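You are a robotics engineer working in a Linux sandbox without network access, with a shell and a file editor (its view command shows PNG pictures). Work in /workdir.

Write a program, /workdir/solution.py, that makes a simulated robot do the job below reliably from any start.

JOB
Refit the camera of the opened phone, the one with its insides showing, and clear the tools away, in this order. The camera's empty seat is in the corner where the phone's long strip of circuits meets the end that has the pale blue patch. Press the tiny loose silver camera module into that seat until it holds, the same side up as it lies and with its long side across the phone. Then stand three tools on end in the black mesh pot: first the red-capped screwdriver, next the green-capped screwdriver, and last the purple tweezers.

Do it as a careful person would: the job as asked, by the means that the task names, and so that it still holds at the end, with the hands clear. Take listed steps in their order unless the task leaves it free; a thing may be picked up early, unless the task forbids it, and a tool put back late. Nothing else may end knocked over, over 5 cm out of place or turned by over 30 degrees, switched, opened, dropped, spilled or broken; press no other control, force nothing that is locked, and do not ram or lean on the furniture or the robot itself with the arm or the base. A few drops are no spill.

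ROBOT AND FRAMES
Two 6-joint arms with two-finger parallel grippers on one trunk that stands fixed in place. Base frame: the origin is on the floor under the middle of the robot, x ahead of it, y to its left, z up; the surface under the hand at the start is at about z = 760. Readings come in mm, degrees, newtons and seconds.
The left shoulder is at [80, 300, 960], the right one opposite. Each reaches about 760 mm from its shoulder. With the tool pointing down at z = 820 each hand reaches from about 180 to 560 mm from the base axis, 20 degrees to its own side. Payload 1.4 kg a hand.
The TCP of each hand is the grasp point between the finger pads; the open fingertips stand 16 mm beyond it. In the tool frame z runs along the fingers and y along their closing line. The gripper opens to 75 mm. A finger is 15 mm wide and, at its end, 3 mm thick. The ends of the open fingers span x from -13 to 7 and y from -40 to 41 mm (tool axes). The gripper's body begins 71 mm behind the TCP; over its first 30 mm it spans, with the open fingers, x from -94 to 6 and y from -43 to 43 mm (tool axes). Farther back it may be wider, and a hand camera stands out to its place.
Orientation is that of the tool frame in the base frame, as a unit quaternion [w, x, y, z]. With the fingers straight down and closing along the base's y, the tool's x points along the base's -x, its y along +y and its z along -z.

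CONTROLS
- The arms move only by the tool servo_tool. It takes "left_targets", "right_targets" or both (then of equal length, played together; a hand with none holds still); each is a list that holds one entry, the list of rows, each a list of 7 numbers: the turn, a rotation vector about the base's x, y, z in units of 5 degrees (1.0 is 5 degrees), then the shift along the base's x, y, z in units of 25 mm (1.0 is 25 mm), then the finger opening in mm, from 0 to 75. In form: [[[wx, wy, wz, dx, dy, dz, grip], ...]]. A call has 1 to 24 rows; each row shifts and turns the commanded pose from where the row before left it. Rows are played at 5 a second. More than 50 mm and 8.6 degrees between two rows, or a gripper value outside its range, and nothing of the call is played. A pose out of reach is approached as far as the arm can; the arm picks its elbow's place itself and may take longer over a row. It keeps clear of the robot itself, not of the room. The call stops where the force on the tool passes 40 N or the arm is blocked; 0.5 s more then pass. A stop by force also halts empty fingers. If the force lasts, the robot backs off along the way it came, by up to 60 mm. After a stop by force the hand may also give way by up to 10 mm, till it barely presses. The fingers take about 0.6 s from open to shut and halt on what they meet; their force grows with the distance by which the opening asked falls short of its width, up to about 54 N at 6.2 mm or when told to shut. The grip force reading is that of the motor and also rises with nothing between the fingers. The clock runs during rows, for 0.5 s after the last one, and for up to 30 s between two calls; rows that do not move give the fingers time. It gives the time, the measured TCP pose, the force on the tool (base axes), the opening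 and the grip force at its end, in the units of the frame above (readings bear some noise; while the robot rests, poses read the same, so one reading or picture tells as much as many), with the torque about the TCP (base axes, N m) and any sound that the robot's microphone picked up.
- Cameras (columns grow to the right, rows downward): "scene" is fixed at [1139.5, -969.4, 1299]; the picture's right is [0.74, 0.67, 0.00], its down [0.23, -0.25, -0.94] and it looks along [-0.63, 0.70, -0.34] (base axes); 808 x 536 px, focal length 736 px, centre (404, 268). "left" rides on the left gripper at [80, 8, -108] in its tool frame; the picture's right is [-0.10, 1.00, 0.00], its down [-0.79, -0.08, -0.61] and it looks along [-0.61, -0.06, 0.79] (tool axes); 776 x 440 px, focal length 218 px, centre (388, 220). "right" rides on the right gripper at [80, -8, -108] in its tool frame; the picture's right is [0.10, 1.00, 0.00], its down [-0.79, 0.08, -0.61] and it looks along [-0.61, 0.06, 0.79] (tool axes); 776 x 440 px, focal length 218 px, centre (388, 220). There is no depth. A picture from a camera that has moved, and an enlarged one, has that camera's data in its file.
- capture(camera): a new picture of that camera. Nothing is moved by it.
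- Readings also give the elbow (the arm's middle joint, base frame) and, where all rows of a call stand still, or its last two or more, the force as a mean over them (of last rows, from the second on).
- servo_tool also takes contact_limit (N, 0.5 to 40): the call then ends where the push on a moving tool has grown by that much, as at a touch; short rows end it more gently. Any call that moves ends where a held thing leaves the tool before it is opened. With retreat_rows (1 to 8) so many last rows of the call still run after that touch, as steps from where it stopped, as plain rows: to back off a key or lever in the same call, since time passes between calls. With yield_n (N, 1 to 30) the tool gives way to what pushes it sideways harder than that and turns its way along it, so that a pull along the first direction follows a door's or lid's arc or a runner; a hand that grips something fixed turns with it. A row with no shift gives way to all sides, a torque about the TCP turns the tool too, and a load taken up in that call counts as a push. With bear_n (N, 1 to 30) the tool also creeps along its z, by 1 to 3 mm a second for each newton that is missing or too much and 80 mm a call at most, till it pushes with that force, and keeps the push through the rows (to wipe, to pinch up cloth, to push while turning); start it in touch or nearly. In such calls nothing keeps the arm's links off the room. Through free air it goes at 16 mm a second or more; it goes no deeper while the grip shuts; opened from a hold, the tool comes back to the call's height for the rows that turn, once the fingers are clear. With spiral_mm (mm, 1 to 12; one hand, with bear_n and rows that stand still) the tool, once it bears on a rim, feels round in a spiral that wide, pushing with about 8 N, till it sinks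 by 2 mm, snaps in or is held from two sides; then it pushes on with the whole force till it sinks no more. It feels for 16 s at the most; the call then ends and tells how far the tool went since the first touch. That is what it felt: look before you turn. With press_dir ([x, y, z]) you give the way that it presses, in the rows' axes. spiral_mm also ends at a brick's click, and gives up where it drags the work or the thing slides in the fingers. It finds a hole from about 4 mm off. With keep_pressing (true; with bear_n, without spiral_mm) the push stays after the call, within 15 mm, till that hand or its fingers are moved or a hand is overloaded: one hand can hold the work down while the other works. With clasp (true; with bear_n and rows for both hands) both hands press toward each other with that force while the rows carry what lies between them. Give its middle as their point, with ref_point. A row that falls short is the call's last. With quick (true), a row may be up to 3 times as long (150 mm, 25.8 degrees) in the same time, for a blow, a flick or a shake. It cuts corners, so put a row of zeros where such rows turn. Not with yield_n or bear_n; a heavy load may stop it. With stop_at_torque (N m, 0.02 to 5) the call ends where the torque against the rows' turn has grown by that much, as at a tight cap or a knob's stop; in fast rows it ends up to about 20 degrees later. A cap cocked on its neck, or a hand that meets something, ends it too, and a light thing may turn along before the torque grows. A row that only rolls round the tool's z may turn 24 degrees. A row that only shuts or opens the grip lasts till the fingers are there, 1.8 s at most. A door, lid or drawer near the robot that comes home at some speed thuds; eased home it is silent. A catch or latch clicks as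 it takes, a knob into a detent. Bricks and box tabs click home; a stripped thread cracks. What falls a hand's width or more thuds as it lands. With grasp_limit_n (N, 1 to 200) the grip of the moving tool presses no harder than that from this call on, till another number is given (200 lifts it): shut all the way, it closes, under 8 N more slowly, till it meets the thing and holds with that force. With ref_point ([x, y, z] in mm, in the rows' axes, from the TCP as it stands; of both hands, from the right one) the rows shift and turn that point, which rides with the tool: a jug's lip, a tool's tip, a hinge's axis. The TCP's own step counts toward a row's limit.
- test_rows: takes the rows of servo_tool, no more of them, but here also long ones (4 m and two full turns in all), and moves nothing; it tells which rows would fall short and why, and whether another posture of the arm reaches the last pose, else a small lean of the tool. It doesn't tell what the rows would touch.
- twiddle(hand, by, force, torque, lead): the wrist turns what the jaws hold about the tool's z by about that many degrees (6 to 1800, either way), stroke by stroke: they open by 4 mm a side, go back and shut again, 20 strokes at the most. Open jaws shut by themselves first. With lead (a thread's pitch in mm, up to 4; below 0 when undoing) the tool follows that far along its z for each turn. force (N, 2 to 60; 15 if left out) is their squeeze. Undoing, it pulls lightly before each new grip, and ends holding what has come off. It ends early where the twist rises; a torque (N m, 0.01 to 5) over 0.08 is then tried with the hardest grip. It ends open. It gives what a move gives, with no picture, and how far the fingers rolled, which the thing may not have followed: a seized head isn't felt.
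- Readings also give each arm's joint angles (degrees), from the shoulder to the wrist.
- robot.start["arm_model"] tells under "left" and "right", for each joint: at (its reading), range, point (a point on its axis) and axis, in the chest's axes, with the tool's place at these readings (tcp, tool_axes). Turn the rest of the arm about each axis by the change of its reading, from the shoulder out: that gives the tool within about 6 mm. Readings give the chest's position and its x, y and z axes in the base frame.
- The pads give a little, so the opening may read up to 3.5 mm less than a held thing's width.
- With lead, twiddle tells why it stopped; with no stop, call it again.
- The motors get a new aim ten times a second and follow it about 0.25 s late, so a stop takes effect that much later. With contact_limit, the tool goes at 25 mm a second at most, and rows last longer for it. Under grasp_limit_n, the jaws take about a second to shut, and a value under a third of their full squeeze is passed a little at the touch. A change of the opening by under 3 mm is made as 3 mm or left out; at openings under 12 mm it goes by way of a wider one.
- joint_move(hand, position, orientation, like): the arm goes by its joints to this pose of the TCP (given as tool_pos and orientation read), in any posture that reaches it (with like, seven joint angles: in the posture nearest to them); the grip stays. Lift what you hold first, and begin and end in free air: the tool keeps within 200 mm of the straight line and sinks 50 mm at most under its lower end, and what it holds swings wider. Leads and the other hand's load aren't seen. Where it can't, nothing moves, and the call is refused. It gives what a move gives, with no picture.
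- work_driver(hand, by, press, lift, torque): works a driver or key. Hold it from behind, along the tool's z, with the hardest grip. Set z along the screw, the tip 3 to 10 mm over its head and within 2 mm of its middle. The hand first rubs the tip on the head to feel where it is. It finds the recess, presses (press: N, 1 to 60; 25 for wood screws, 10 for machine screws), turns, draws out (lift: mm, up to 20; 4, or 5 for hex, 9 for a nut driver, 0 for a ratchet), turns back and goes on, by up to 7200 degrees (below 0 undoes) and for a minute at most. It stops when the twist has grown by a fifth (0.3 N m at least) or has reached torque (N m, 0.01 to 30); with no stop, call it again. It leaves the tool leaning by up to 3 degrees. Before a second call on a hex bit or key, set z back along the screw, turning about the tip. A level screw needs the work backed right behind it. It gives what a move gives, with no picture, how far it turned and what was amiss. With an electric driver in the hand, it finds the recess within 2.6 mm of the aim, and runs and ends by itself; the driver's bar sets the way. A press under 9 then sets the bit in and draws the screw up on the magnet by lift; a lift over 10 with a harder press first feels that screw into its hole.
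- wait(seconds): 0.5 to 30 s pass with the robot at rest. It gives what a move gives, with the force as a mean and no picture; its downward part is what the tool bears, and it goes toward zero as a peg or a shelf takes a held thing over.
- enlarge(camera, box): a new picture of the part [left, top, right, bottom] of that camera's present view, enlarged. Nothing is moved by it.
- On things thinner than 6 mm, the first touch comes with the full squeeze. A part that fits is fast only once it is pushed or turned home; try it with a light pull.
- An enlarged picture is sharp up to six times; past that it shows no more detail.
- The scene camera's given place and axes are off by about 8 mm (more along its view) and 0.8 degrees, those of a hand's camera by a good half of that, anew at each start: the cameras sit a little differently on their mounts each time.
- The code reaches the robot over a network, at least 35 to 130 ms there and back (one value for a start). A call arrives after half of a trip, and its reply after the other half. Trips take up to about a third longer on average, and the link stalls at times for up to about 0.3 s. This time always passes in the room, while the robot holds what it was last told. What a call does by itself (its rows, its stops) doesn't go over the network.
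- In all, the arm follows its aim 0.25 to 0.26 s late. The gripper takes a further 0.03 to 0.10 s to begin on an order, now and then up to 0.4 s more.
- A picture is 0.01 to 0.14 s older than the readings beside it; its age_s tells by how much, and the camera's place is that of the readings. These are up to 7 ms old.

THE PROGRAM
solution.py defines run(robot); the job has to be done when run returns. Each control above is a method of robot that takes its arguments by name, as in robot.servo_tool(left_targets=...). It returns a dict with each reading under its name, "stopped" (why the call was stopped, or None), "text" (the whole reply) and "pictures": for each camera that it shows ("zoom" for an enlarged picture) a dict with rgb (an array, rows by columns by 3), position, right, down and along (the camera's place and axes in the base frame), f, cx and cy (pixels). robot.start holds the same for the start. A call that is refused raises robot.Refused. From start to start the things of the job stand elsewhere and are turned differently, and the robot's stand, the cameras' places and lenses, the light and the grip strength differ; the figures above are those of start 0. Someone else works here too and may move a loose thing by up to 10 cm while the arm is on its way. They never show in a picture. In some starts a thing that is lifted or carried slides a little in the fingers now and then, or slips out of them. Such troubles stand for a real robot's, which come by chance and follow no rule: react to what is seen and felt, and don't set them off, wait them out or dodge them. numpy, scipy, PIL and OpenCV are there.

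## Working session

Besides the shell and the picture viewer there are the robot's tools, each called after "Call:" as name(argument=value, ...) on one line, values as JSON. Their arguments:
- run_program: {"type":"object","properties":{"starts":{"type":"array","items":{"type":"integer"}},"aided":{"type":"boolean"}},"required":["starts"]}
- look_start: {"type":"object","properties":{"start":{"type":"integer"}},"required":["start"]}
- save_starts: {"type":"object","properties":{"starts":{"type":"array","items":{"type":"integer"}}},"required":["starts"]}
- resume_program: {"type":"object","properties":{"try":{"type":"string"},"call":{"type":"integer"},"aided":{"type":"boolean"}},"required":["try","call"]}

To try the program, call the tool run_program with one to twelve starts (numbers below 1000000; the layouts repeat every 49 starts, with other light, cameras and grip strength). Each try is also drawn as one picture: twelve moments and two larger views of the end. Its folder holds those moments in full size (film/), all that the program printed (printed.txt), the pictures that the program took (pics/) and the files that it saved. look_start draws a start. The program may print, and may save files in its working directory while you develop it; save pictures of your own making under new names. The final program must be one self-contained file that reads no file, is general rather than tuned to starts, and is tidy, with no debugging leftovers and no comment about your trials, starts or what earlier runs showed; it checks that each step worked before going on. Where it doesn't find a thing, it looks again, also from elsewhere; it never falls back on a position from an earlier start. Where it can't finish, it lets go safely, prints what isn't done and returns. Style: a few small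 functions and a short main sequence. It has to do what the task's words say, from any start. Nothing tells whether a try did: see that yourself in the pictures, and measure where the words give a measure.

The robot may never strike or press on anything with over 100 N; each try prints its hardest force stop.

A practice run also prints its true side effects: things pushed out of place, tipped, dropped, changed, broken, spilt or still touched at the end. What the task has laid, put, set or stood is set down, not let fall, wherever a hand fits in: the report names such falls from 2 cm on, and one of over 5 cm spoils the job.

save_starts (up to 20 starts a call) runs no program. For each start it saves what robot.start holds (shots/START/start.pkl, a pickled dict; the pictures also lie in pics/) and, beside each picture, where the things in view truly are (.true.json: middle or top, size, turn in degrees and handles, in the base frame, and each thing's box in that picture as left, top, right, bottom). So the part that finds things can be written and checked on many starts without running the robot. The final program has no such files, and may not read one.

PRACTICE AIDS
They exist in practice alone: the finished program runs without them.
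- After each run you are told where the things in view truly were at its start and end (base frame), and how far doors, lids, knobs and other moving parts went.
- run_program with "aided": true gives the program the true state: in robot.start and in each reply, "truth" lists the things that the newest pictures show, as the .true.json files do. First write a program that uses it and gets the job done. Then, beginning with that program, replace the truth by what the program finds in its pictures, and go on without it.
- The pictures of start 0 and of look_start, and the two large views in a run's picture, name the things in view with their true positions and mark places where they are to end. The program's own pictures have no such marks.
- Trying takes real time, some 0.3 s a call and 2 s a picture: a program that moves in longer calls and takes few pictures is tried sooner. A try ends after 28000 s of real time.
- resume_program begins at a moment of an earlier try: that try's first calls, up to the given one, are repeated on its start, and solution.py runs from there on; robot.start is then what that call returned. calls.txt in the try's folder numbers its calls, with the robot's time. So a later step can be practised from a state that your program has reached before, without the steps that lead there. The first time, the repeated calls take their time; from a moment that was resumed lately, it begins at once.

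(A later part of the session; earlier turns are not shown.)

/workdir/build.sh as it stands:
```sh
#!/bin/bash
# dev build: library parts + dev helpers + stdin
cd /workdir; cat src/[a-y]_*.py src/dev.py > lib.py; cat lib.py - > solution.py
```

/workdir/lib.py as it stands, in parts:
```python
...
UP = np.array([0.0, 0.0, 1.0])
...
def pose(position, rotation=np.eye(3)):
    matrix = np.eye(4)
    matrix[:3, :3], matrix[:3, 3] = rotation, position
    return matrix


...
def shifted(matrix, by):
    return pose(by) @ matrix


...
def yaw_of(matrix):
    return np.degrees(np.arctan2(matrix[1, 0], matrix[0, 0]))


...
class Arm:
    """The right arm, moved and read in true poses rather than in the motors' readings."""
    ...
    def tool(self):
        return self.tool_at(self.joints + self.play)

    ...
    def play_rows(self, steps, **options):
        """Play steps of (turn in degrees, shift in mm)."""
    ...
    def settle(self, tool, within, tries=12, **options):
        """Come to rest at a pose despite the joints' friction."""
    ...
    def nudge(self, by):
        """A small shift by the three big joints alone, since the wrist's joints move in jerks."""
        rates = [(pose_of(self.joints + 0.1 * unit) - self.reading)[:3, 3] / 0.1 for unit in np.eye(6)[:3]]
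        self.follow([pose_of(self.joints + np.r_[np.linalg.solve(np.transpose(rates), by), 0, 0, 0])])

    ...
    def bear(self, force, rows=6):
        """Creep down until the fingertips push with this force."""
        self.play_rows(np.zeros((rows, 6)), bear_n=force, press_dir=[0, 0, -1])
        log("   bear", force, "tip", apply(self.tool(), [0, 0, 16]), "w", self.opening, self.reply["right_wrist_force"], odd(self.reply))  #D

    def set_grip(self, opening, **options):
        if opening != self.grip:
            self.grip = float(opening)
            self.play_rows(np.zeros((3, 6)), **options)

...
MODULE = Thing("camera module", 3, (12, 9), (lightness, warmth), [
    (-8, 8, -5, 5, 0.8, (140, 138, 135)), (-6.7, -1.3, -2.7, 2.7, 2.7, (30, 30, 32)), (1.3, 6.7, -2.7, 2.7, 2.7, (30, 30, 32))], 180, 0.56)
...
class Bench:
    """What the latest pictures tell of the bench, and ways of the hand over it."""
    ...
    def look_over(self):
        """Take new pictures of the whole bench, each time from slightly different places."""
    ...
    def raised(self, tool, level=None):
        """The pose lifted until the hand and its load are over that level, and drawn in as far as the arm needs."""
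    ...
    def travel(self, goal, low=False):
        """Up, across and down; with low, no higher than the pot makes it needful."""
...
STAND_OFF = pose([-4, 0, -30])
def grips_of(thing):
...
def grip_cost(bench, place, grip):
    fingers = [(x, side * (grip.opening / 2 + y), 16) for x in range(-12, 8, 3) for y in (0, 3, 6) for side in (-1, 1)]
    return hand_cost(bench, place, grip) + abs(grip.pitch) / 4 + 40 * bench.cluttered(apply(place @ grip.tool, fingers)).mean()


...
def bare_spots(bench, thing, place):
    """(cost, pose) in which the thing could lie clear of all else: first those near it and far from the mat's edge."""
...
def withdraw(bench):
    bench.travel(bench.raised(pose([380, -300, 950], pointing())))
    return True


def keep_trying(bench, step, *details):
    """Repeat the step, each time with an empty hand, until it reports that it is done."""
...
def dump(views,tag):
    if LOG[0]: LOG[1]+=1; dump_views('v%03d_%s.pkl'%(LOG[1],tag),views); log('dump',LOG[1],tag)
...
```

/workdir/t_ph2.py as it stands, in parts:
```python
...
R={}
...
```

```bash
cd /workdir; cat src/e_bench.py; cat lg.sh stats.py show.py ed.py
```

```text
# ---------------------------------------------------------------- the bench and the room on it

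POT_FLOOR, POT_RIM, WALL = 767.0, 858.0, 35.0
POT_WALL = np.array([[*turn("z", angle)[:2, 0] * 39, z]
                     for angle in range(0, 360, 8) for z in np.linspace(POT_FLOOR, POT_RIM, 12)])
OVERVIEW = [(350, -370, 935, -10, 0), (350, -160, 935, 20, 0), (430, -260, 935, 0, 10),
            (530, -370, 945, -10, 25), (530, -170, 945, 15, 25)]
# What the log of red, green and blue must exceed the mat's by, in each of two mixes, to count as a tool's colour.
COLOURS = {RED: [(1.7, -1.7, 0), (1.4, 0, -1.4)], GREEN: [(-9, 9, 0), (0, 2.5, -2.5)], TWEEZERS: [(3.5, -3.5, 0), (0, -4.5, 4.5)]}


@cache
def hand_faces(opening):
    return [ConvexHull(part).equations for part in hand_parts(opening)]


def gap(tool, opening, points):
    """The least distance between the hand and the points."""
    near = apply(np.linalg.inv(tool), points)
    return min((near @ faces[:, :3].T + faces[:, 3]).max(1).min() for faces in hand_faces(opening))


def clutter_in(views):
    """A map of the bench in 2 mm cells: 0 where the mat is bare, else 1."""
    seen = mosaic(views, bench_grid(2.0, 2.0))
    light, red, warm = (cue - np.nanmedian(cue[40:-40, 50:-50]) for cue in (lightness(seen, 2), redness(seen, 2), warmth(seen, 2)))
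    edges = cv2.morphologyEx(np.nan_to_num(light), cv2.MORPH_GRADIENT, np.ones((3, 3))) > 0.25
    return cv2.medianBlur(np.uint8(~((np.hypot(red, warm) < 0.11) & (light < 0.55)) | edges), 5)


def tools_in(views, pot):
    """The tools whose colour all views show at one spot about the pot's rim, each with that spot."""
    spots = np.vstack([level_grid([*pot[:2, 3], z], 54, 2.0) for z in range(848, 892, 4)])
    seen = np.log(np.array([view.sample(spots) for view in views]) + 12.0)
    seen -= np.nanmedian(np.log(mosaic(views, bench_grid(2.0, 8.0)) + 12.0), axis=(0, 1))
    shown, found = np.isfinite(seen[..., 0]).sum(0), {}
    for thing, mixes in COLOURS.items():
        coloured = ((seen @ np.transpose(mixes)).min(-1) > 1).sum(0)
        there = spots[(coloured >= 2) & (coloured > 0.7 * shown)]
        log("   in pot", thing.name, len(there), there.mean(0) if len(there) else "")  #D
        if len(there) > 6:
            found[thing] = np.median(there, axis=0)
    return found


class Bench:
    """What the latest pictures tell of the bench, and ways of the hand over it."""

    def __init__(self, arm):
        self.arm, self.views, self.clutter, self.pot, self.standing = arm, [], None, None, {}
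        self.pot_foot, self.level, self.hold, self.taken_at = None, POT_RIM + 15, None, None
        self.chance = np.random.default_rng(0)

    def look_over(self):
        """Take new pictures of the whole bench, each time from slightly different places."""
        self.views, scene = [], None
        for x, y, z, yaw, pitch in OVERVIEW[::self.chance.choice([1, -1])]:
            dx, dy, spin = self.chance.uniform(-20, 20, 3)
            self.travel(self.raised(pose([x + dx, y + dy, z], pointing(yaw + spin, pitch))))
            self.views.append(self.arm.look())
            scene = scene or SceneView(self.arm)
        dump(self.views, "over")  #D
        self.clutter, self.pot = clutter_in(self.views), self.find(POT)
        self.standing, self.pot_foot = tools_in(self.views, self.pot), self.foot_of_pot(scene, 8.0)
        log("foot seen", np.isfinite(self.pot_foot).mean())  #D

    def find(self, thing):
        place, score = locate(self.views, thing)
        log("find", thing.name, fmt(place), score)  #D
        if score < thing.least:
            raise Failed(f"the {thing.name} is not to be seen")
        return place

    def foot_of_pot(self, scene, margin):
        """The warmth of colour that the fixed camera shows where the pot was found."""
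        dump([scene], "scene")  #D
        return cv2.GaussianBlur(warmth(scene.sample(level_grid(self.pot[:3, 3], 66, 2.0), margin), 2), (9, 9), 2)

    def pot_moved(self):
        """Whether the blue mat now shows where the pot stood."""
        bared = (self.pot_foot - self.foot_of_pot(SceneView(self.arm), 0.0) > 0.1).sum()
        log("pot bared", bared)  #D
        return bared > 350

    def check_pot(self):
        if self.pot_moved():
            raise Failed("the pot has been moved")

    def cluttered(self, points):
        """Which of the points are not over bare mat."""
        cells = np.round((points[:, :2] - bench_grid(2.0, 2.0)[0, 0, :2]) / 2).astype(int)
        return self.clutter[tuple(cells.clip(0, np.array(self.clutter.shape) - 1).T)]

    def room(self, tool, opening):
        """How far the hand stays from the pot, the wall and the low things on the bench; negative out of reach."""
        if not self.arm.reaches(tool, 8.0):
            return -99.0
        bulk = apply(tool, np.vstack(hand_parts(opening)[2:]))
        return min(gap(tool, opening, POT_WALL + [*self.pot[:2, 3], 0]), bulk[:, 2].min() - TABLE - 16, WALL - bulk[:, 1].max())

    def raised(self, tool, level=None):
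        """The pose lifted until the hand and its load are over that level, and drawn in as far as the arm needs."""
        points = np.vstack(hand_parts(0))
        if self.arm.holding():
            points = np.vstack([points, apply(np.linalg.inv(self.hold.tool), [self.hold.thing.half[0], 0, 0])])
        tool = shifted(tool, UP * max(0.0, (level or self.level) - apply(tool, points)[:, 2].min()))
        drawn_in = (shifted(tool, turn("z", bearing_of(tool))[:, 0] * by) for by in sorted(range(-120, 120, 5), key=abs))
        return next((drawn for drawn in drawn_in if self.arm.reaches(drawn)), tool)

    def travel(self, goal, low=False):
        """Up, across and down; with low, no higher than the pot makes it needful."""
        start, opening = self.arm.tool(), round(self.arm.opening)
        for level in [TABLE + 25, TABLE + 45, TABLE + 70] * low + [self.level]:
            up, over = self.raised(start, level), self.raised(goal, level)
            for corner in (over, pose(over[:3, 3], up[:3, :3]), pose(up[:3, 3], over[:3, :3])):
                if level == self.level or (self.arm.reaches(corner) and all(
                        self.room(on_way, opening) > 5 for on_way in way(up, corner) + way(corner, over))):
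                    log("travel", level, fmt(goal)) if low else 0  #D
                    for stop in (up, corner, over, goal):
                        self.arm.settle(stop, 7.0, 3)
                    return


# ---------------------------------------------------------------- planning

# A way to take a thing from above: the pose of the tool in the thing's frame, with the fingertips on the bench.
Grip = namedtuple("Grip", "thing tool pitch width opening")
# From a grip to where the camera sees that spot in front of the fingertips.
STAND_OFF = pose([-4, 0, -30])


def grips_of(thing):
    if thing is MODULE:
        holds = [(0, spin, 16 if spin % 180 else 10) for spin in (0, 90, 180, 270)]
    else:
        holds = [(along, spin, 15 if thing is TWEEZERS else 9.5) for along in (-30, -5, 22) for spin in (0, 180)]
    pitches = (-20, -10) * (thing is MODULE) + (0, 10, 20, 30, 36, 42)
    grips = []
    for (along, spin, width), pitch in product(holds, pitches):
        low_corner, lift = min(6, pitch / 5), 1.0 if pitch else 0.0
        tool = pose([along, 0, lift - thing.height], pointing(spin, pitch)) @ pose([-low_corner, 0, -16])
        grips.append(Grip(thing, tool, pitch, width, round(width + 12)))
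    return grips


def hand_cost(bench, place, grip):
    """How awkward it is to hold the thing at that place; infinite where the hand can't be."""
    tool = place @ grip.tool
    room = bench.room(tool, grip.opening)
    if room < 6 or bench.room(tool @ STAND_OFF, grip.opening) < 6:
        return np.inf
    to_tools = min([gap(tool, grip.opening, [top]) for top in bench.standing.values()], default=99.0)
    return max(0.0, 20 - room) + max(0.0, 20 - to_tools) + max(0.0, tool[1, 3] - 100 * tool[1, 0] + 20) / 10


def grip_cost(bench, place, grip):
    fingers = [(x, side * (grip.opening / 2 + y), 16) for x in range(-12, 8, 3) for y in (0, 3, 6) for side in (-1, 1)]
    return hand_cost(bench, place, grip) + abs(grip.pitch) / 4 + 40 * bench.cluttered(apply(place @ grip.tool, fingers)).mean()


def cheapest(bench, choices):
    """The choice of (cost, ...) that costs least, with a little chance in it so that a second try differs."""
    possible = [choice for choice in choices if np.isfinite(choice[0])]
    return min(possible, key=lambda choice: choice[0] + bench.chance.uniform(0, 2), default=None)


def bare_spots(bench, thing, place):
    """(cost, pose) in which the thing could lie clear of all else: first those near it and far from the mat's edge."""
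    around = level_grid([0, 0, 0], (thing.half[0] + 25, 45), 5.0).reshape(-1, 3)
    under = (np.abs(around[:, :2]) < (thing.half[0] + 8, 18)).all(1)
    edge = bench_grid(2.0, 2.0)[np.argmax(bench.clutter[:, 70:-70].mean(1) < 0.6), 0, 0]
    spots = [pose([x, y, TABLE + thing.height], turn("z", yaw) @ place[:3, :3])
             for x, y, yaw in product(range(280, 621, 15), range(-420, -79, 15), range(0, 360, 20))]
    costs = [np.linalg.norm(spot[:3] - place[:3], axis=0) @ [1, 0, 0, 0.05] + max(0.0, edge + 110 - spot[0, 3]) / 5 for spot in spots]
    for index in np.argsort(costs):
        points = apply(spots[index], around)
        itself = (np.abs(apply(np.linalg.inv(place), points)[:, :2]) < np.add(thing.half, 10)).all(1)
        others = bench.cluttered(points) * ~itself
        if not others[under].any():
            yield costs[index] + 40 * others.mean(), spots[index]


def plan_laying(bench, place, first, onward):
    """One of the first (cost, grip), and a bare spot near the place from which an onward grip can take the thing."""
    thing, choices = onward[0].thing, []
    for far, spot in bare_spots(bench, thing, place):
        later = far + min(hand_cost(bench, spot, grip) + abs(grip.pitch) / 4 for grip in onward)
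        if np.isfinite(later):
            choice = cheapest(bench, [(cost + hand_cost(bench, spot, grip) + later, grip, spot) for cost, grip in first])
            choices += [choice] if choice else []
        if len(choices) == 60:
            break
    if not choices:
        raise Failed(f"the hand has no room to move the {thing.name}")
    return cheapest(bench, choices)[1:]


def plan(bench, thing, place, goals):
    """A grip and one of the goals (cost, pose), and True; or, where the hand has to change its grip on the way,
    a grip and a spot to lay the thing on, and False."""
    ends = [cheapest(bench, [(cost + hand_cost(bench, goal, grip), grip, goal) for cost, goal in goals])
            for grip in grips_of(thing) if grip.pitch <= (10 if thing is MODULE else 20)]
    ends = sorted((end for end in ends if end), key=lambda end: end[0] + abs(end[1].pitch) / 4)
    if not ends:
        raise Failed(f"the hand can't bring the {thing.name} to its place")
    first = [(cost, grip) for grip in grips_of(thing) if np.isfinite(cost := grip_cost(bench, place, grip))]
    direct = cheapest(bench, [(cost + grip_cost(bench, place, grip), grip, goal) for cost, grip, goal in ends])
    log("plan", thing.name, "ends", [(round(c), g.pitch) for c, g, _ in ends], "direct", direct and direct[0], "first", [round(c) for c, g in first])  #D
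    if direct and place[2, 3] == TABLE + thing.height:
        return *direct[1:], True
    return *plan_laying(bench, place, first, [grip for _, grip, _ in ends[:4]]), False

#!/bin/bash
# lg.sh RUN [from to] : compact log
grep -v -e "still moving" -e " plan " -e "in pot.* 0 $" -e "settle" -e "dump.*\(check\|gate\|held\|above\)" runs/$1*/log.txt | sed -e 's/np.float64//g; s/  */ /g; s/stopped in row \([0-9]*\) (right hand): the force on the tool changed[^[]*/CONTACT r\1 /; s/\[.stopped[^]]*\]//; s/-capped screwdriver//; s/; the commanded pose is now the measured one//' | awk -v a=${2:-0} -v b=${3:-99999} '$1>=a && $1<=b' | cut -c1-200
import sys,glob,re,collections,numpy as np
S=collections.defaultdict(list)
def vec(l): return np.array([float(x) for x in re.search(r'\[(.*?)\]',l)[1].split()])
for r in sys.argv[1:]:
  for d in sorted(glob.glob(f'runs/{r}*')):
    s=d.split('start')[1]
    for l in open(d+'/log.txt'):
        w=l.replace('np.float64','').split(); t=w[0]; tag=f'{s}@{t}'
        if w[1]=='find': S['find '+w[2][:5]].append((float(w[-1]),tag))
        if w[1]=='confirm':
            S['conf '+w[2][:5]].append((float(w[-1]),tag)); S['-off '+w[2][:5]].append((-np.linalg.norm(vec(l)),tag))
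        if w[1]=='touch': v=vec(l); S['-touch xy'].append((-np.hypot(*v[:2]),tag)); S['touch z'].append((v[2],tag))
        if w[1]=='shut': v=vec(l); S['-shut xy'].append((-np.hypot(*v[:2]),tag)); S['-shut z'].append((-v[2],tag))
        if w[1:4]==['module','in','seat']:
            v=vec(l)
            if np.hypot(*v[:2])<12: S['-in seat x'].append((-abs(v[0]),tag)); S['-in seat y'].append((-abs(v[1]),tag))
        if w[1:3]==['drop','miss']: S['-drop miss'].append((-np.hypot(*vec(l)[:2]),tag))
        if w[1:3]==['pot','bared']: S['-bared'].append((-int(w[3]),tag))
        if w[1:3]==['in','pot']:
            n=int(w[5])
            if n: S['pot '+w[3][:3]].append((n,tag))
        if w[1]=='lowered' and w[2]=='0': S['-lowered z'].append((-abs(vec(l)[2]),tag))
        if w[1]=='bear' and 'snap' in l: S['-snap'].append((-float(w[2]),tag))
        if w[1]=='TROUBLE': print(tag,' '.join(w[2:14])[:70])
for k in sorted(S):
    v=sorted(S[k]); sg=-1 if k[0]=='-' else 1
    print('%-12s n%3d med %.2f best %.2f worst'%(k,len(v),sg*v[len(v)//2][0],sg*v[-1][0]),' '.join('%.2f(%s)'%(sg*a,b) for a,b in v[:3]))
import sys,glob,pickle,os,cv2
from sheet import sheet
# python show.py COLS W RUN:n1,n2.k,tag ...   (dump numbers, optional .index)
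cols,w=int(sys.argv[1]),int(sys.argv[2]); ims=[];names=[]
for arg in sys.argv[3:]:
  r,_,ns=arg.partition(':'); run=glob.glob('runs/%s*'%r)[0]
  for a in ns.split(','):
    n,_,k=a.partition('.')
    fs=glob.glob('%s/v%03d_*.pkl'%(run,int(n))) if n.isdigit() else sorted(glob.glob('%s/v*_%s.pkl'%(run,n)))
    for f in fs:
        V=pickle.load(open(f,'rb'))['views']
        for i,v in enumerate(V):
            if k=='' or int(k)==i: ims.append(v['rgb'][...,::-1].copy()); names.append(run.split('start')[-1]+' '+os.path.basename(f)[:-4])
sheet(ims,cols,w,w*440//776,names=names)
def sub(path,a,b):
    s=open(path).read(); assert s.count(a)==1,(path,s.count(a),a); open(path,'w').write(s.replace(a,b))
def between(path,a,b,new):
    s=open(path).read(); i=s.index(a); j=s.index(b,i) if b else len(s); open(path,'w').write(s[:i]+new+s[j:])
A,B,C,D,E,F='src/a_geometry.py','src/b_arm.py','src/c_calibrate.py','src/d_find.py','src/e_bench.py','src/f_job.py'
```

```bash
cd /workdir; ls runs | tail -20
```

```text
011_start21
012_start21
013_start21
014_start21
015_start21
016_start13
017_start50
017_start52
017_start80
018_start100
018_start110
018_start50
018_start52
019_start117
019_start120
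019_start130
019_start142
019_start52
020_start13
020_start130
```

```bash
cd /workdir; ./build.sh </dev/null; grep -v -e "still moving" -e " plan " -e "in pot.* 0 $" -e "settle" -e "dump" -e "pot bared" -e travel runs/020_start13/log.txt | sed -e 's/np.float64//g; s/  */ /g' | cut -c1-170 | head -150
```

```text
85 find pot [ 561.67 -195.09 766. ] yaw 3.0 0.9
85 foot seen 1.0
85 find phone [ 326.36 -148.7 763. ] yaw 179.3 0.75
85 find module [ 456.86 -172.23 763. ] yaw 6.0 0.79
85 module in seat [ 2.99 63.27 0. ] yaw 96.6
85 grip [-0. -0. 13.] yaw -90.0 (0, 16, 28) goal [ 393.63 -168.5 772. ] yaw -90.7 True
100 confirm camera module [ 1.57 -0.09 0. ] yaw 1.9 0.99
103 step [ 0.16 -0.95 8.11] [0.6, 0.1, 0.8]
104 step [-0.5 -1.37 6.19] [-1.1, -1.5, 0.8]
104 step [-1.3 -1.76 1.59] [-5.3, -2.1, 1.1]
106 bear 3 tip [ 457.41 -173.82 759.09] w 27.9 [-2.5, -0.9, 4.3] []
106 touch [-0.78 -1.57 -0.91]
109 shut [ 3.19 1.24 -0.22] 15.6
109 SABOTAGE 60 -25 30 [ 333.93 -142.79 775. ] yaw -60.7
123 TROUBLE sab [] [ 332.39 -144.29 817.8 ] yaw -151.0 21.6
144 find pot [ 561.25 -194.89 766. ] yaw -0.4 0.91
144 foot seen 1.0
144 find phone [ 326.14 -148.93 763. ] yaw 179.1 0.67
144 find module [ 334.85 -144.24 763. ] yaw 119.3 0.7
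144 module in seat [-23.83 -58.87 0. ] yaw -149.8
144 grip [ 0. 0. 13.] yaw 90.0 (0, 16, 28) goal [ 393.33 -169.01 772. ] yaw 89.1 True
155 confirm camera module [ 0.13 -1.85 0. ] yaw 0.2 0.97
156 step [0.96 0.27 9.74] [2.2, 1.0, 1.1]
157 step [-0.6 -0.45 6.32] [2.2, 1.7, 0.4]
157 step [-1.88 -0.11 2.77] [-1.2, -1.1, 1.7]
158 step [-1.7 -0.01 2.67] [-3.4, -2.3, 3.1]
159 step [-1.2 0.14 2.58] [-1.1, -1.5, 3.2]
162 bear 3 tip [ 334.8 -143.36 762.31] w 27.6 [-2.9, -0.8, 6.1] []
162 touch [-1.07 0.18 2.3 ]
164 shut [ 2.5 0.37 -0.65] 15.6
164 SABOTAGE 35 2 0 [ 358.3 -170.45 775. ] yaw 89.1
166 TROUBLE stopped in row 2 (right hand): the held thing left the tool; the commanded pose is now the measured one ['stopped in row 2 (right hand): the held thing left t
188 find pot [ 562.61 -194.55 766. ] yaw -2.6 0.9
188 foot seen 1.0
188 find phone [ 325.84 -147.64 763. ] yaw 179.0 0.68
188 find module [ 336.13 -145.44 763. ] yaw 121.0 0.66
188 module in seat [-21.38 -57.25 0. ] yaw -148.0
188 grip [ 0. -0. 13.] yaw -0.0 (0, 10, 22) goal [ 393. -167.8 772. ] yaw 89.0 True
202 confirm camera module [-0.76 -1.47 0. ] yaw 0.3 0.94
204 step [0.53 0.11 7.9 ] [0.9, -0.8, 0.6]
205 step [-0.27 0.03 7.04] [-0.8, -0.6, 1.1]
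205 step [-2.71 -0.36 2.92] [-1.8, -1.4, 1.6]
206 step [-1.95 -0.34 0.32] [-5.7, -1.4, 1.9]
208 bear 3 tip [ 336.03 -145.68 760.2 ] w 21.8 [-4.0, -2.6, 7.0] []
208 touch [-1.37 -0.12 0.19]
211 shut [ 4.25 1.84 -0.58] 9.6
211 SABOTAGE 2 -22 50 [ 391.39 -145.77 775. ] yaw 139.0
221 TROUBLE sab [] [ 391.84 -146.07 823.05] yaw 139.0 15.6
243 find pot [ 562.71 -194.42 766. ] yaw 0.7 0.91
243 foot seen 1.0
243 find phone [ 325.65 -147.96 763. ] yaw 179.2 0.73
243 find module [ 461.52 -332.35 763. ] yaw 24.1 0.48
250 seek module [ 390.6 -147.3 765. ] yaw 139.9 0.98
250 module in seat [-20.61 -2.57 2. ] yaw -129.2
250 grip [ 0. 0. 13.] yaw 90.0 (0, 16, 28) goal [ 445. -150. 763.] yaw 139.9 False
259 confirm camera module [-0.19 -0.6 0. ] yaw -0.1 0.99
260 step [0.7 0.93 8.43] [0.9, 0.0, 1.2]
261 step [-1.46 -0.26 4.51] [-0.6, 0.6, 0.8]
262 step [-1.53 -0.49 3.92] [-1.5, -0.4, 3.3]
262 step [-1.22 -0.3 3.81] [-5.1, -1.1, 3.4]
263 step [-1.03 -0.26 3.74] [-6.0, -2.2, 4.5]
266 bear 3 tip [ 389.79 -147.41 765.71] w 27.4 [-5.7, -1.4, 5.6] []
266 touch [-0.85 -0.18 3.7 ]
269 shut [ 4.33 -1.09 -0.26] 0.0
274 TROUBLE the fingers missed the camera module [] [ 396.49 -145.81 805.45] yaw -129.9 12.0
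295 find pot [ 562.64 -193.84 766. ] yaw 0.9 0.9
295 foot seen 1.0
295 find phone [ 323.64 -146.36 763. ] yaw -179.6 0.7
295 find module [ 461.69 -331.52 763. ] yaw 25.2 0.46
301 seek module [ 389.62 -145.33 765. ] yaw 140.2 0.98
301 module in seat [-19.58 -1.52 2. ] yaw -130.2
301 grip [-0. 0.81 14.1 ] yaw 90.0 (10, 16, 28) goal [ 445. -150. 763.] yaw 140.2 False
312 confirm camera module [ 0.22 -0.36 0. ] yaw 0.1 0.98
313 step [ 0.24 -0.51 7.86] [0.4, 0.5, 1.9]
314 step [-1.92 -0.91 4.17] [-2.5, -1.6, 0.5]
315 step [-2.11 -0.99 2.73] [-3.7, -2.0, 2.0]
316 step [-1.85 -0.88 2.66] [-2.3, -1.9, 3.8]
317 step [-1.58 -0.89 2.68] [-5.0, -1.9, 5.6]
319 bear 3 tip [ 388.89 -144.44 766.11] w 27.9 [-5.3, -3.4, 6.4] []
319 touch [-1.36 -0.73 2.86]
322 shut [ 3.33 1.13 -0.08] 15.4
323 TROUBLE stopped in row 2 (right hand): the force on the tool passed its limit at 40 N (the readings are from after the stop); the commanded pose is now the measured o
330 step [0.45 0.45 8.53] [2.2, 0.6, 1.1]
330 step [-1.52 -1.08 3.31] [-0.1, 1.3, 0.4]
331 step [-2. -0.7 0.59] [-4.0, -1.0, 0.0]
333 bear 3 tip [ 444.01 -134.29 759.95] w 0.0 [-5.3, -1.9, 5.2] ['stops so far: 1, the hardest at 40 N']
333 touch [-1.96 -0.71 -1.36]
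357 find pot [ 562.69 -194.77 766. ] yaw 3.0 0.91
357 foot seen 1.0
357 find phone [ 325.16 -147.08 763. ] yaw -180.0 0.71
357 find module [ 466.22 -329.25 763. ] yaw 25.9 0.5
363 seek module [ 391.1 -145.45 765. ] yaw 143.2 0.98
363 module in seat [-20.58 -1.57 2. ] yaw -126.8
363 grip [ 0. 0. 13.] yaw 90.0 (0, 16, 28) goal [ 445. -150. 763.] yaw 143.2 False
371 confirm camera module [ 0.64 -0.62 0. ] yaw -0.0 0.99
372 step [ 0.24 0.18 10.27] [0.5, 0.5, 2.0]
373 step [-0.28 -0.13 7.26] [0.6, -0.1, 1.3]
374 step [-2.23 -1.17 3.97] [-3.3, -2.5, 1.1]
375 step [-1.96 -1.26 3.92] [-4.0, -3.3, 2.8]
376 step [-1.4 -0.96 3.54] [-4.7, -2.5, 4.0]
378 bear 3 tip [ 389.04 -145.39 765.49] w 27.9 [-3.9, -2.8, 6.1] ['stops so far: 1, the hardest at 40 N']
378 touch [-1.41 -0.52 3.48]
381 shut [ 4.33 -0.06 0.21] 0.0
386 TROUBLE the fingers missed the camera module ['stops so far: 1, the hardest at 40 N'] [ 395.96 -142.7 807.81] yaw -126.7 12.0
407 find pot [ 562.04 -193.88 766. ] yaw 0.2 0.92
407 foot seen 1.0
407 find phone [ 323.2 -145.17 763. ] yaw -178.8 0.71
407 find module [ 462.1 -331.15 763. ] yaw 25.0 0.49
414 seek module [ 388.71 -142.84 765. ] yaw 144.9 0.98
414 module in seat [-19.94 -1.96 2. ] yaw -126.3
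414 grip [ 0. 0. 13.] yaw 90.0 (0, 16, 28) goal [ 445. -135. 763.] yaw 144.9 False
422 confirm camera module [-0.06 -0.86 0. ] yaw 0.0 0.99
424 step [0.31 1.59 8.46] [-0.3, -0.5, 1.2]
425 step [-1.31 0.42 4.16] [2.9, 1.7, 0.4]
426 step [-1.32 0.21 3.75] [-1.3, -0.1, 3.0]
427 step [-1.08 0.39 3.7 ] [-4.1, -0.9, 3.7]
428 step [-1.01 0.43 3.66] [-4.2, -1.1, 4.8]
430 bear 3 tip [ 388.04 -141.84 765.8 ] w 27.8 [-5.0, -0.2, 6.5] ['stops so far: 1, the hardest at 40 N']
430 touch [-0.76 0.55 3.79]
434 shut [ 4.89 -2.37 -0.21] 0.0
438 TROUBLE the fingers missed the camera module ['stops so far: 1, the hardest at 40 N'] [ 395.52 -141.78 807.14] yaw -125.6 12.0
458 find pot [ 562.15 -194.21 766. ] yaw 1.6 0.91
458 foot seen 1.0
458 find phone [ 320.39 -144.34 763. ] yaw -178.2 0.72
458 find module [ 467.98 -328.19 763. ] yaw 26.0 0.46
464 seek module [ 387.27 -141.44 765. ] yaw 145.9 0.98
464 module in seat [-19.74 -0.56 2. ] yaw -126.0
464 grip [ 0. 0. 13.] yaw 90.0 (0, 16, 28) goal [ 445. -165. 763.] yaw 145.9 False
474 confirm camera module [ 0.65 -0.63 0. ] yaw 0.0 0.99
475 step [0.36 0.25 9.91] [2.3, 2.0, 2.0]
476 step [-1.85 -0.97 4.54] [-2.7, -0.9, 1.1]
476 step [-1.42 -0.78 3.6 ] [-6.1, -3.9, 1.6]
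477 step [-1.22 -0.66 3.63] [-4.8, -2.3, 2.7]
478 step [-1.01 -0.68 3.66] [-7.6, -3.5, 6.0]
481 bear 3 tip [ 385.87 -141.31 765.63] w 27.9 [-5.1, -2.6, 6.0] ['stops so far: 1, the hardest at 40 N']
481 touch [-0.74 -0.48 3.62]
484 shut [ 4.13 -0.01 -0.22] 0.0
489 TROUBLE the fingers missed the camera module ['stops so far: 1, the hardest at 40 N'] [ 390.58 -140.32 806.45] yaw -124.1 12.0
508 find pot [ 561.79 -194.52 766. ] yaw 0.0 0.91
508 foot seen 1.0
508 find phone [ 317.79 -143.06 763. ] yaw -176.5 0.71
508 find module [ 468.01 -328.1 763. ] yaw 27.4 0.46
516 seek module [ 384.08 -138.83 765. ] yaw 147.1 0.98
516 module in seat [-19.13 -1.08 2. ] yaw -126.4
516 grip [-0. 0.81 14.1 ] yaw 90.0 (10, 16, 28) goal [ 430. -135. 763.] yaw 127.1 False
525 confirm camera module [ 0.25 -0.23 0. ] yaw 0.1 0.98
527 step [-0.64 -1.23 8.15] [0.0, 0.8, 1.2]
527 step [-1.09 -0.37 4.8 ] [-2.0, -1.1, 1.8]
528 step [-0.96 -0.23 3.41] [-4.9, -3.7, 2.3]
529 step [-0.71 -0.11 3.4 ] [-3.7, -1.9, 3.4]
```

```bash
cd /workdir; cat > tmp/exp1.txt <<'EOF'
def steps(arm, tool, mode, gain=1.0):
    arm.settle(shifted(tool, 9 * UP), 1.5, 5)
    last=np.zeros(2)
    for _ in range(5):
        miss = (tool - arm.tool())[:3, 3]
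        if miss[2] > -2.5: break
        arm.nudge([*(gain*(miss[:2]-last)), -2.5])
        if mode=='P': last=miss[:2]
def variant(arm, tool, v):
    if v in 'A': steps(arm,tool,'I')
    if v in 'BE': steps(arm,tool,'P')
    if v in 'F': steps(arm,tool,'P',0.)
    if v=='C': arm.settle(shifted(tool, 9 * UP), 1.5, 5)
    if v=='D': arm.settle(shifted(tool, 9 * UP), 1.5, 5); arm.settle(shifted(tool, 4 * UP), 1.0, 5)
    arm.bear(3); t=(arm.tool()-tool)[:3,3]
    if v in 'ABDF': arm.nudge(5*UP)
    if v=='C': arm.play_rows([[0,0,0,0,0,6]])
    if v=='E': arm.nudge(2.5*UP)
    arm.set_grip(0,grasp_limit_n=20)
    return np.r_[t,(arm.tool()-tool)[:3,3]]
def run(robot):
    bench = Bench(Arm(robot)); arm=bench.arm
    keep_trying(bench,learn_arm); bench.look_over()
    rng=np.random.default_rng(1); R={}; n=0
    spots=[s for _,(c,s) in zip(range(4000),bare_spots(bench,MODULE,pose([450,-250,763])))]
    while n<12:
        spot=spots[rng.integers(len(spots))]; g=[g for g in grips_of(MODULE) if g.pitch in (-10,0,10,20)]; g=g[rng.integers(len(g))]
        if not grip_cost(bench,spot,g)<8: continue
        n+=1; tool=spot@g.tool
        arm.set_grip(g.opening); bench.travel(bench.raised(tool@STAND_OFF))
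        for v in 'ABCDEF':
            arm.set_grip(g.opening); arm.settle(shifted(tool@STAND_OFF,30*UP),7,2); arm.settle(tool@STAND_OFF,3.,4)
            R.setdefault(v,[]).append(np.r_[variant(arm,tool,v),tool[:2,3],yaw_of(tool),g.pitch])
            arm.settle(tool@STAND_OFF,7.,2)
    pickle.dump(R,open('R.pkl','wb'))
    withdraw(bench)
EOF
./build.sh < tmp/exp1.txt
```

```text
(no output)
```

Call:
run_program(starts=[13,52])

```text
start 13: the program ran to its end; ended at 1200 s after 956 calls; force stops 0; side effects: none; picture: runs/021_start13/film.png
truly, at the start (base frame, mm): opened phone middle [309.0, -148.0, 763.0], turned 179.0 degrees; red-capped screwdriver middle [378.0, -267.0, 766.0], turned 87.0 degrees; pen pot middle [545.0, -193.0, 809.0], turned 8.0 degrees; green-capped screwdriver middle [382.0, -310.0, 766.0], turned 87.0 degrees; purple tweezers middle [331.0, -376.0, 764.0], turned 172.0 degrees; green swivel cap middle [443.0, -302.0, 770.0], turned to -2.9 degrees (shut 0.0, open 360.0); steel pry card middle [363.0, -310.0, 760.0], turned -138.0 degrees; red swivel cap middle [439.0, -259.0, 770.0], turned to -2.9 degrees (shut 0.0, open 360.0); steel tweezers leg middle [448.0, -329.0, 763.0], turned to -0.0 degrees (shut 0.0, open 1.0); steel tweezers middle [443.0, -325.0, 763.0], turned -154.0 degrees; purple tweezers leg middle [333.0, -379.0, 764.0], turned to -0.0 degrees (shut 0.0, open 1.0); heating plate switch middle [363.0, -418.0, 780.0], turned to -11.0 degrees (shut -11.0, open 11.0); opened phone side key middle [349.0, -186.0, 764.0], slid to -0.0 (shut 0.0, open 1.0); tape roll middle [516.0, -370.0, 770.0], turned -160.0 degrees; camera module middle [440.0, -170.0, 761.0], turned -82.0 degrees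; bubble wrap middle [532.0, -366.0, 761.0], its own corners [[483.0, -314.0, 761.0], [477.0, -410.0, 761.0], [580.0, -418.0, 761.0], [587.0, -322.0, 761.0]], 100% lying open
truly, at the end (base frame, mm): opened phone middle [309.0, -148.0, 763.0], turned 179.0 degrees; red-capped screwdriver middle [378.0, -267.0, 766.0], turned 87.0 degrees; pen pot middle [545.0, -193.0, 809.0], turned 8.0 degrees; green-capped screwdriver middle [382.0, -310.0, 766.0], turned 88.0 degrees; purple tweezers middle [331.0, -376.0, 764.0], turned 172.0 degrees; steel pry card middle [363.0, -311.0, 760.0], turned -138.0 degrees; green swivel cap middle [443.0, -301.0, 770.0], turned to -3.0 degrees (shut 0.0, open 360.0); red swivel cap middle [439.0, -259.0, 770.0], turned to -2.9 degrees (shut 0.0, open 360.0); purple tweezers leg middle [333.0, -379.0, 764.0], turned to -0.0 degrees (shut 0.0, open 1.0); steel tweezers leg middle [448.0, -329.0, 763.0], turned to -0.0 degrees (shut 0.0, open 1.0); heating plate switch middle [363.0, -418.0, 780.0], turned to -11.0 degrees (shut -11.0, open 11.0); steel tweezers middle [443.0, -325.0, 763.0], turned -154.0 degrees; camera module middle [440.0, -170.0, 761.0], turned -82.0 degrees; white phone middle [406.0, 79.0, 765.0], turned -85.0 degrees; tape roll middle [516.0, -370.0, 770.0], turned -160.0 degrees; yellowed phone case middle [406.0, 79.0, 765.0], turned -85.0 degrees
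truly, parts that move: green swivel cap turns from 0 (shut) to 360 (open) degrees: -2.9 at the start, -9.3 to -2.9 on the way, -3 at the end; red swivel cap turns from 0 (shut) to 360 (open) degrees: -2.9 at the start, -2.9 to -2.9 on the way, -2.9 at the end; steel tweezers leg turns from 0 (shut) to 1 (open) degrees: -0 at the start, -0 to -0 on the way, -0 at the end; purple tweezers leg turns from 0 (shut) to 1 (open) degrees: -0 at the start, -0 to -0 on the way, -0 at the end; heating plate switch turns from -11 (shut) to 11 (open) degrees: -11 at the start, -11 to -11 on the way, -11 at the end; opened phone side key slides from 0 (shut) to 1 (open) mm: -0 at the start, -0 to -0 on the way, -0 at the end; cracked black phone side key slides from 0 (shut) to 1 (open) mm: -0 at the start, -0 to -0 on the way, -0 at the end; white phone side key slides from 0 (shut) to 1 (open) mm: -0 at the start, -0 to -0 on the way, -0 at the end

start 52: the program ran to its end; ended at 1214 s after 1031 calls; force stops 0; side effects: none; picture: runs/021_start52/film.png
truly, at the start (base frame, mm): opened phone middle [477.0, -140.0, 763.0], turned 21.0 degrees; red-capped screwdriver middle [528.0, -267.0, 766.0], turned 87.0 degrees; pen pot middle [666.0, -122.0, 809.0], turned 70.0 degrees; green-capped screwdriver middle [532.0, -310.0, 766.0], turned 87.0 degrees; purple tweezers middle [653.0, -313.0, 766.0], turned 39.0 degrees; steel pry card middle [513.0, -310.0, 760.0], turned -138.0 degrees; heating plate switch middle [513.0, -418.0, 780.0], turned to -11.0 degrees (shut -11.0, open 11.0); opened phone side key middle [426.0, -119.0, 764.0], slid to -0.0 (shut 0.0, open 1.0); green swivel cap middle [593.0, -302.0, 770.0], turned to -2.9 degrees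 (shut 0.0, open 360.0); red swivel cap middle [589.0, -259.0, 770.0], turned to -2.9 degrees (shut 0.0, open 360.0); steel tweezers leg middle [598.0, -329.0, 763.0], turned to -0.0 degrees (shut 0.0, open 1.0); steel tweezers middle [593.0, -325.0, 763.0], turned -154.0 degrees; camera module middle [590.0, -170.0, 761.0], turned -82.0 degrees; purple tweezers leg middle [649.0, -313.0, 766.0], turned to -0.0 degrees (shut 0.0, open 1.0); heating plate dial middle [514.0, -541.0, 788.0], turned to 0.0 degrees (shut 0.0, open 240.0); used phone battery middle [450.0, -555.0, 762.0], turned -94.0 degrees
truly, at the end (base frame, mm): opened phone middle [477.0, -140.0, 763.0], turned 21.0 degrees; red-capped screwdriver middle [515.0, -249.0, 766.0], turned -46.0 degrees; pen pot middle [685.0, -204.0, 809.0], turned 70.0 degrees; green-capped screwdriver middle [532.0, -310.0, 766.0], turned 87.0 degrees; purple tweezers middle [653.0, -313.0, 766.0], turned 39.0 degrees; steel pry card middle [513.0, -310.0, 760.0], turned -138.0 degrees; heating plate switch middle [513.0, -418.0, 780.0], turned to -11.0 degrees (shut -11.0, open 11.0); red swivel cap middle [560.0, -206.0, 770.0], turned to -75.1 degrees (shut 0.0, open 360.0); green swivel cap middle [593.0, -302.0, 770.0], turned to -2.9 degrees (shut 0.0, open 360.0); opened phone side key middle [426.0, -119.0, 764.0], slid to -0.0 (shut 0.0, open 1.0); steel tweezers leg middle [598.0, -329.0, 763.0], turned to -0.0 degrees (shut 0.0, open 1.0); steel tweezers middle [593.0, -325.0, 763.0], turned -154.0 degrees; white phone middle [556.0, 79.0, 765.0], turned -85.0 degrees; yellowed phone case middle [556.0, 79.0, 765.0], turned -85.0 degrees; camera module middle [590.0, -170.0, 761.0], turned -82.0 degrees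; heating plate dial middle [514.0, -541.0, 788.0], turned to 0.0 degrees (shut 0.0, open 240.0)
truly, parts that move: heating plate switch turns from -11 (shut) to 11 (open) degrees: -11 at the start, -11 to -11 on the way, -11 at the end; opened phone side key slides from 0 (shut) to 1 (open) mm: -0 at the start, -0 to -0 on the way, -0 at the end; green swivel cap turns from 0 (shut) to 360 (open) degrees: -2.9 at the start, -2.9 to -2.9 on the way, -2.9 at the end; red swivel cap turns from 0 (shut) to 360 (open) degrees: -2.9 at the start, -75.1 to -2.9 on the way, -75.1 at the end; steel tweezers leg turns from 0 (shut) to 1 (open) degrees: -0 at the start, -0 to -0 on the way, -0 at the end; purple tweezers leg turns from 0 (shut) to 1 (open) degrees: -0 at the start, -0 to -0 on the way, -0 at the end; heating plate dial turns from 0 (shut) to 240 (open) degrees: 0 at the start, 0 to 0 on the way, 0 at the end; white phone side key slides from 0 (shut) to 1 (open) mm: -0 at the start, -0 to -0 on the way, -0 at the end
```

```bash
cd /workdir; cat > tmp/an1.py <<'EOF'
import pickle,glob,numpy as np,sys
np.set_printoptions(precision=1,suppress=True,linewidth=200)
for f in sorted(glob.glob('runs/%s*/R.pkl'%sys.argv[1])):
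    R=pickle.load(open(f,'rb')); print(f)
    for v,a in R.items():
        a=np.array(a); t=np.hypot(a[:,0],a[:,1]); s=np.hypot(a[:,3],a[:,4])
        print(v,'touch mean',a[:,:3].mean(0),'|xy| med %.1f max %.1f'%(np.median(t),t.max()),' shut mean',a[:,3:6].mean(0),'|xy| med %.1f max %.1f'%(np.median(s),s.max()),'dz max %.1f'%(a[:,5]-a[:,2]).max())
EOF
python tmp/an1.py 021; grep -o "^[0-9]* .*pot\b.*" runs/021_start52/calls.txt | head -0; ls runs/021_start52 | head
```

```text
runs/021_start13/R.pkl
A touch mean [-0.   0.1 -3.2] |xy| med 1.1 max 2.2  shut mean [ 0.3  0.  -3.4] |xy| med 1.2 max 2.7 dz max 0.3
B touch mean [-0.  -0.  -3.2] |xy| med 0.8 max 2.5  shut mean [ 0.6  0.1 -3.4] |xy| med 0.9 max 5.1 dz max 0.0
C touch mean [ 2.2  0.3 -2. ] |xy| med 1.4 max 6.4  shut mean [ 0.3  0.2 -1.6] |xy| med 1.4 max 6.3 dz max 2.3
D touch mean [ 2.8  0.2 -3.1] |xy| med 3.3 max 4.5  shut mean [ 1.6 -0.2 -3.3] |xy| med 1.4 max 3.6 dz max 0.8
E touch mean [ 0.2  0.2 -3.2] |xy| med 1.1 max 2.5  shut mean [ 1.8  0.4 -3.5] |xy| med 2.3 max 6.2 dz max -0.0
F touch mean [-0.9  0.3 -3.2] |xy| med 1.3 max 4.5  shut mean [-0.4  0.4 -3.4] |xy| med 1.6 max 3.4 dz max 1.3
runs/021_start52/R.pkl
A touch mean [-0.3 -0.2 -0.3] |xy| med 1.3 max 1.9  shut mean [ 0.1 -0.7 -0.6] |xy| med 2.4 max 4.2 dz max 0.3
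B touch mean [-0.1 -0.2 -0.4] |xy| med 1.4 max 5.3  shut mean [ 0.5 -0.8 -0.5] |xy| med 1.6 max 5.1 dz max 0.7
C touch mean [ 1.3  0.1 -0.1] |xy| med 1.5 max 4.3  shut mean [ 0.5 -0.2 -0.1] |xy| med 1.5 max 4.8 dz max 0.5
D touch mean [ 1.4  0.1 -0.3] |xy| med 1.8 max 4.1  shut mean [ 0.9 -0.7 -0.6] |xy| med 2.2 max 5.7 dz max 0.4
E touch mean [-0.  -0.2 -0.3] |xy| med 1.7 max 4.3  shut mean [ 0.9 -0.7 -0.7] |xy| med 2.2 max 4.8 dz max 0.4
F touch mean [-0.4 -0.1 -0.3] |xy| med 1.5 max 6.7  shut mean [ 0.2 -0.6 -0.5] |xy| med 1.9 max 6.5 dz max 0.6
R.pkl
calls.txt
film
film.png
pics
printed.txt
solution.py
```

```bash
cd /workdir; ./build.sh </dev/null; tail -5 solution.py | cut -c1-100
```

```text
    if LOG[0]:
        print('%.0f'%LOG[2].clock,*[round(x,2) if isinstance(x,float) else x for x in a],file=LOG[0]
def dump(views,tag):
    if LOG[0]: LOG[1]+=1; dump_views('v%03d_%s.pkl'%(LOG[1],tag),views); log('dump',LOG[1],tag)
def start_log(arm): LOG[0]=open('log.txt','w'); LOG[2]=arm
```

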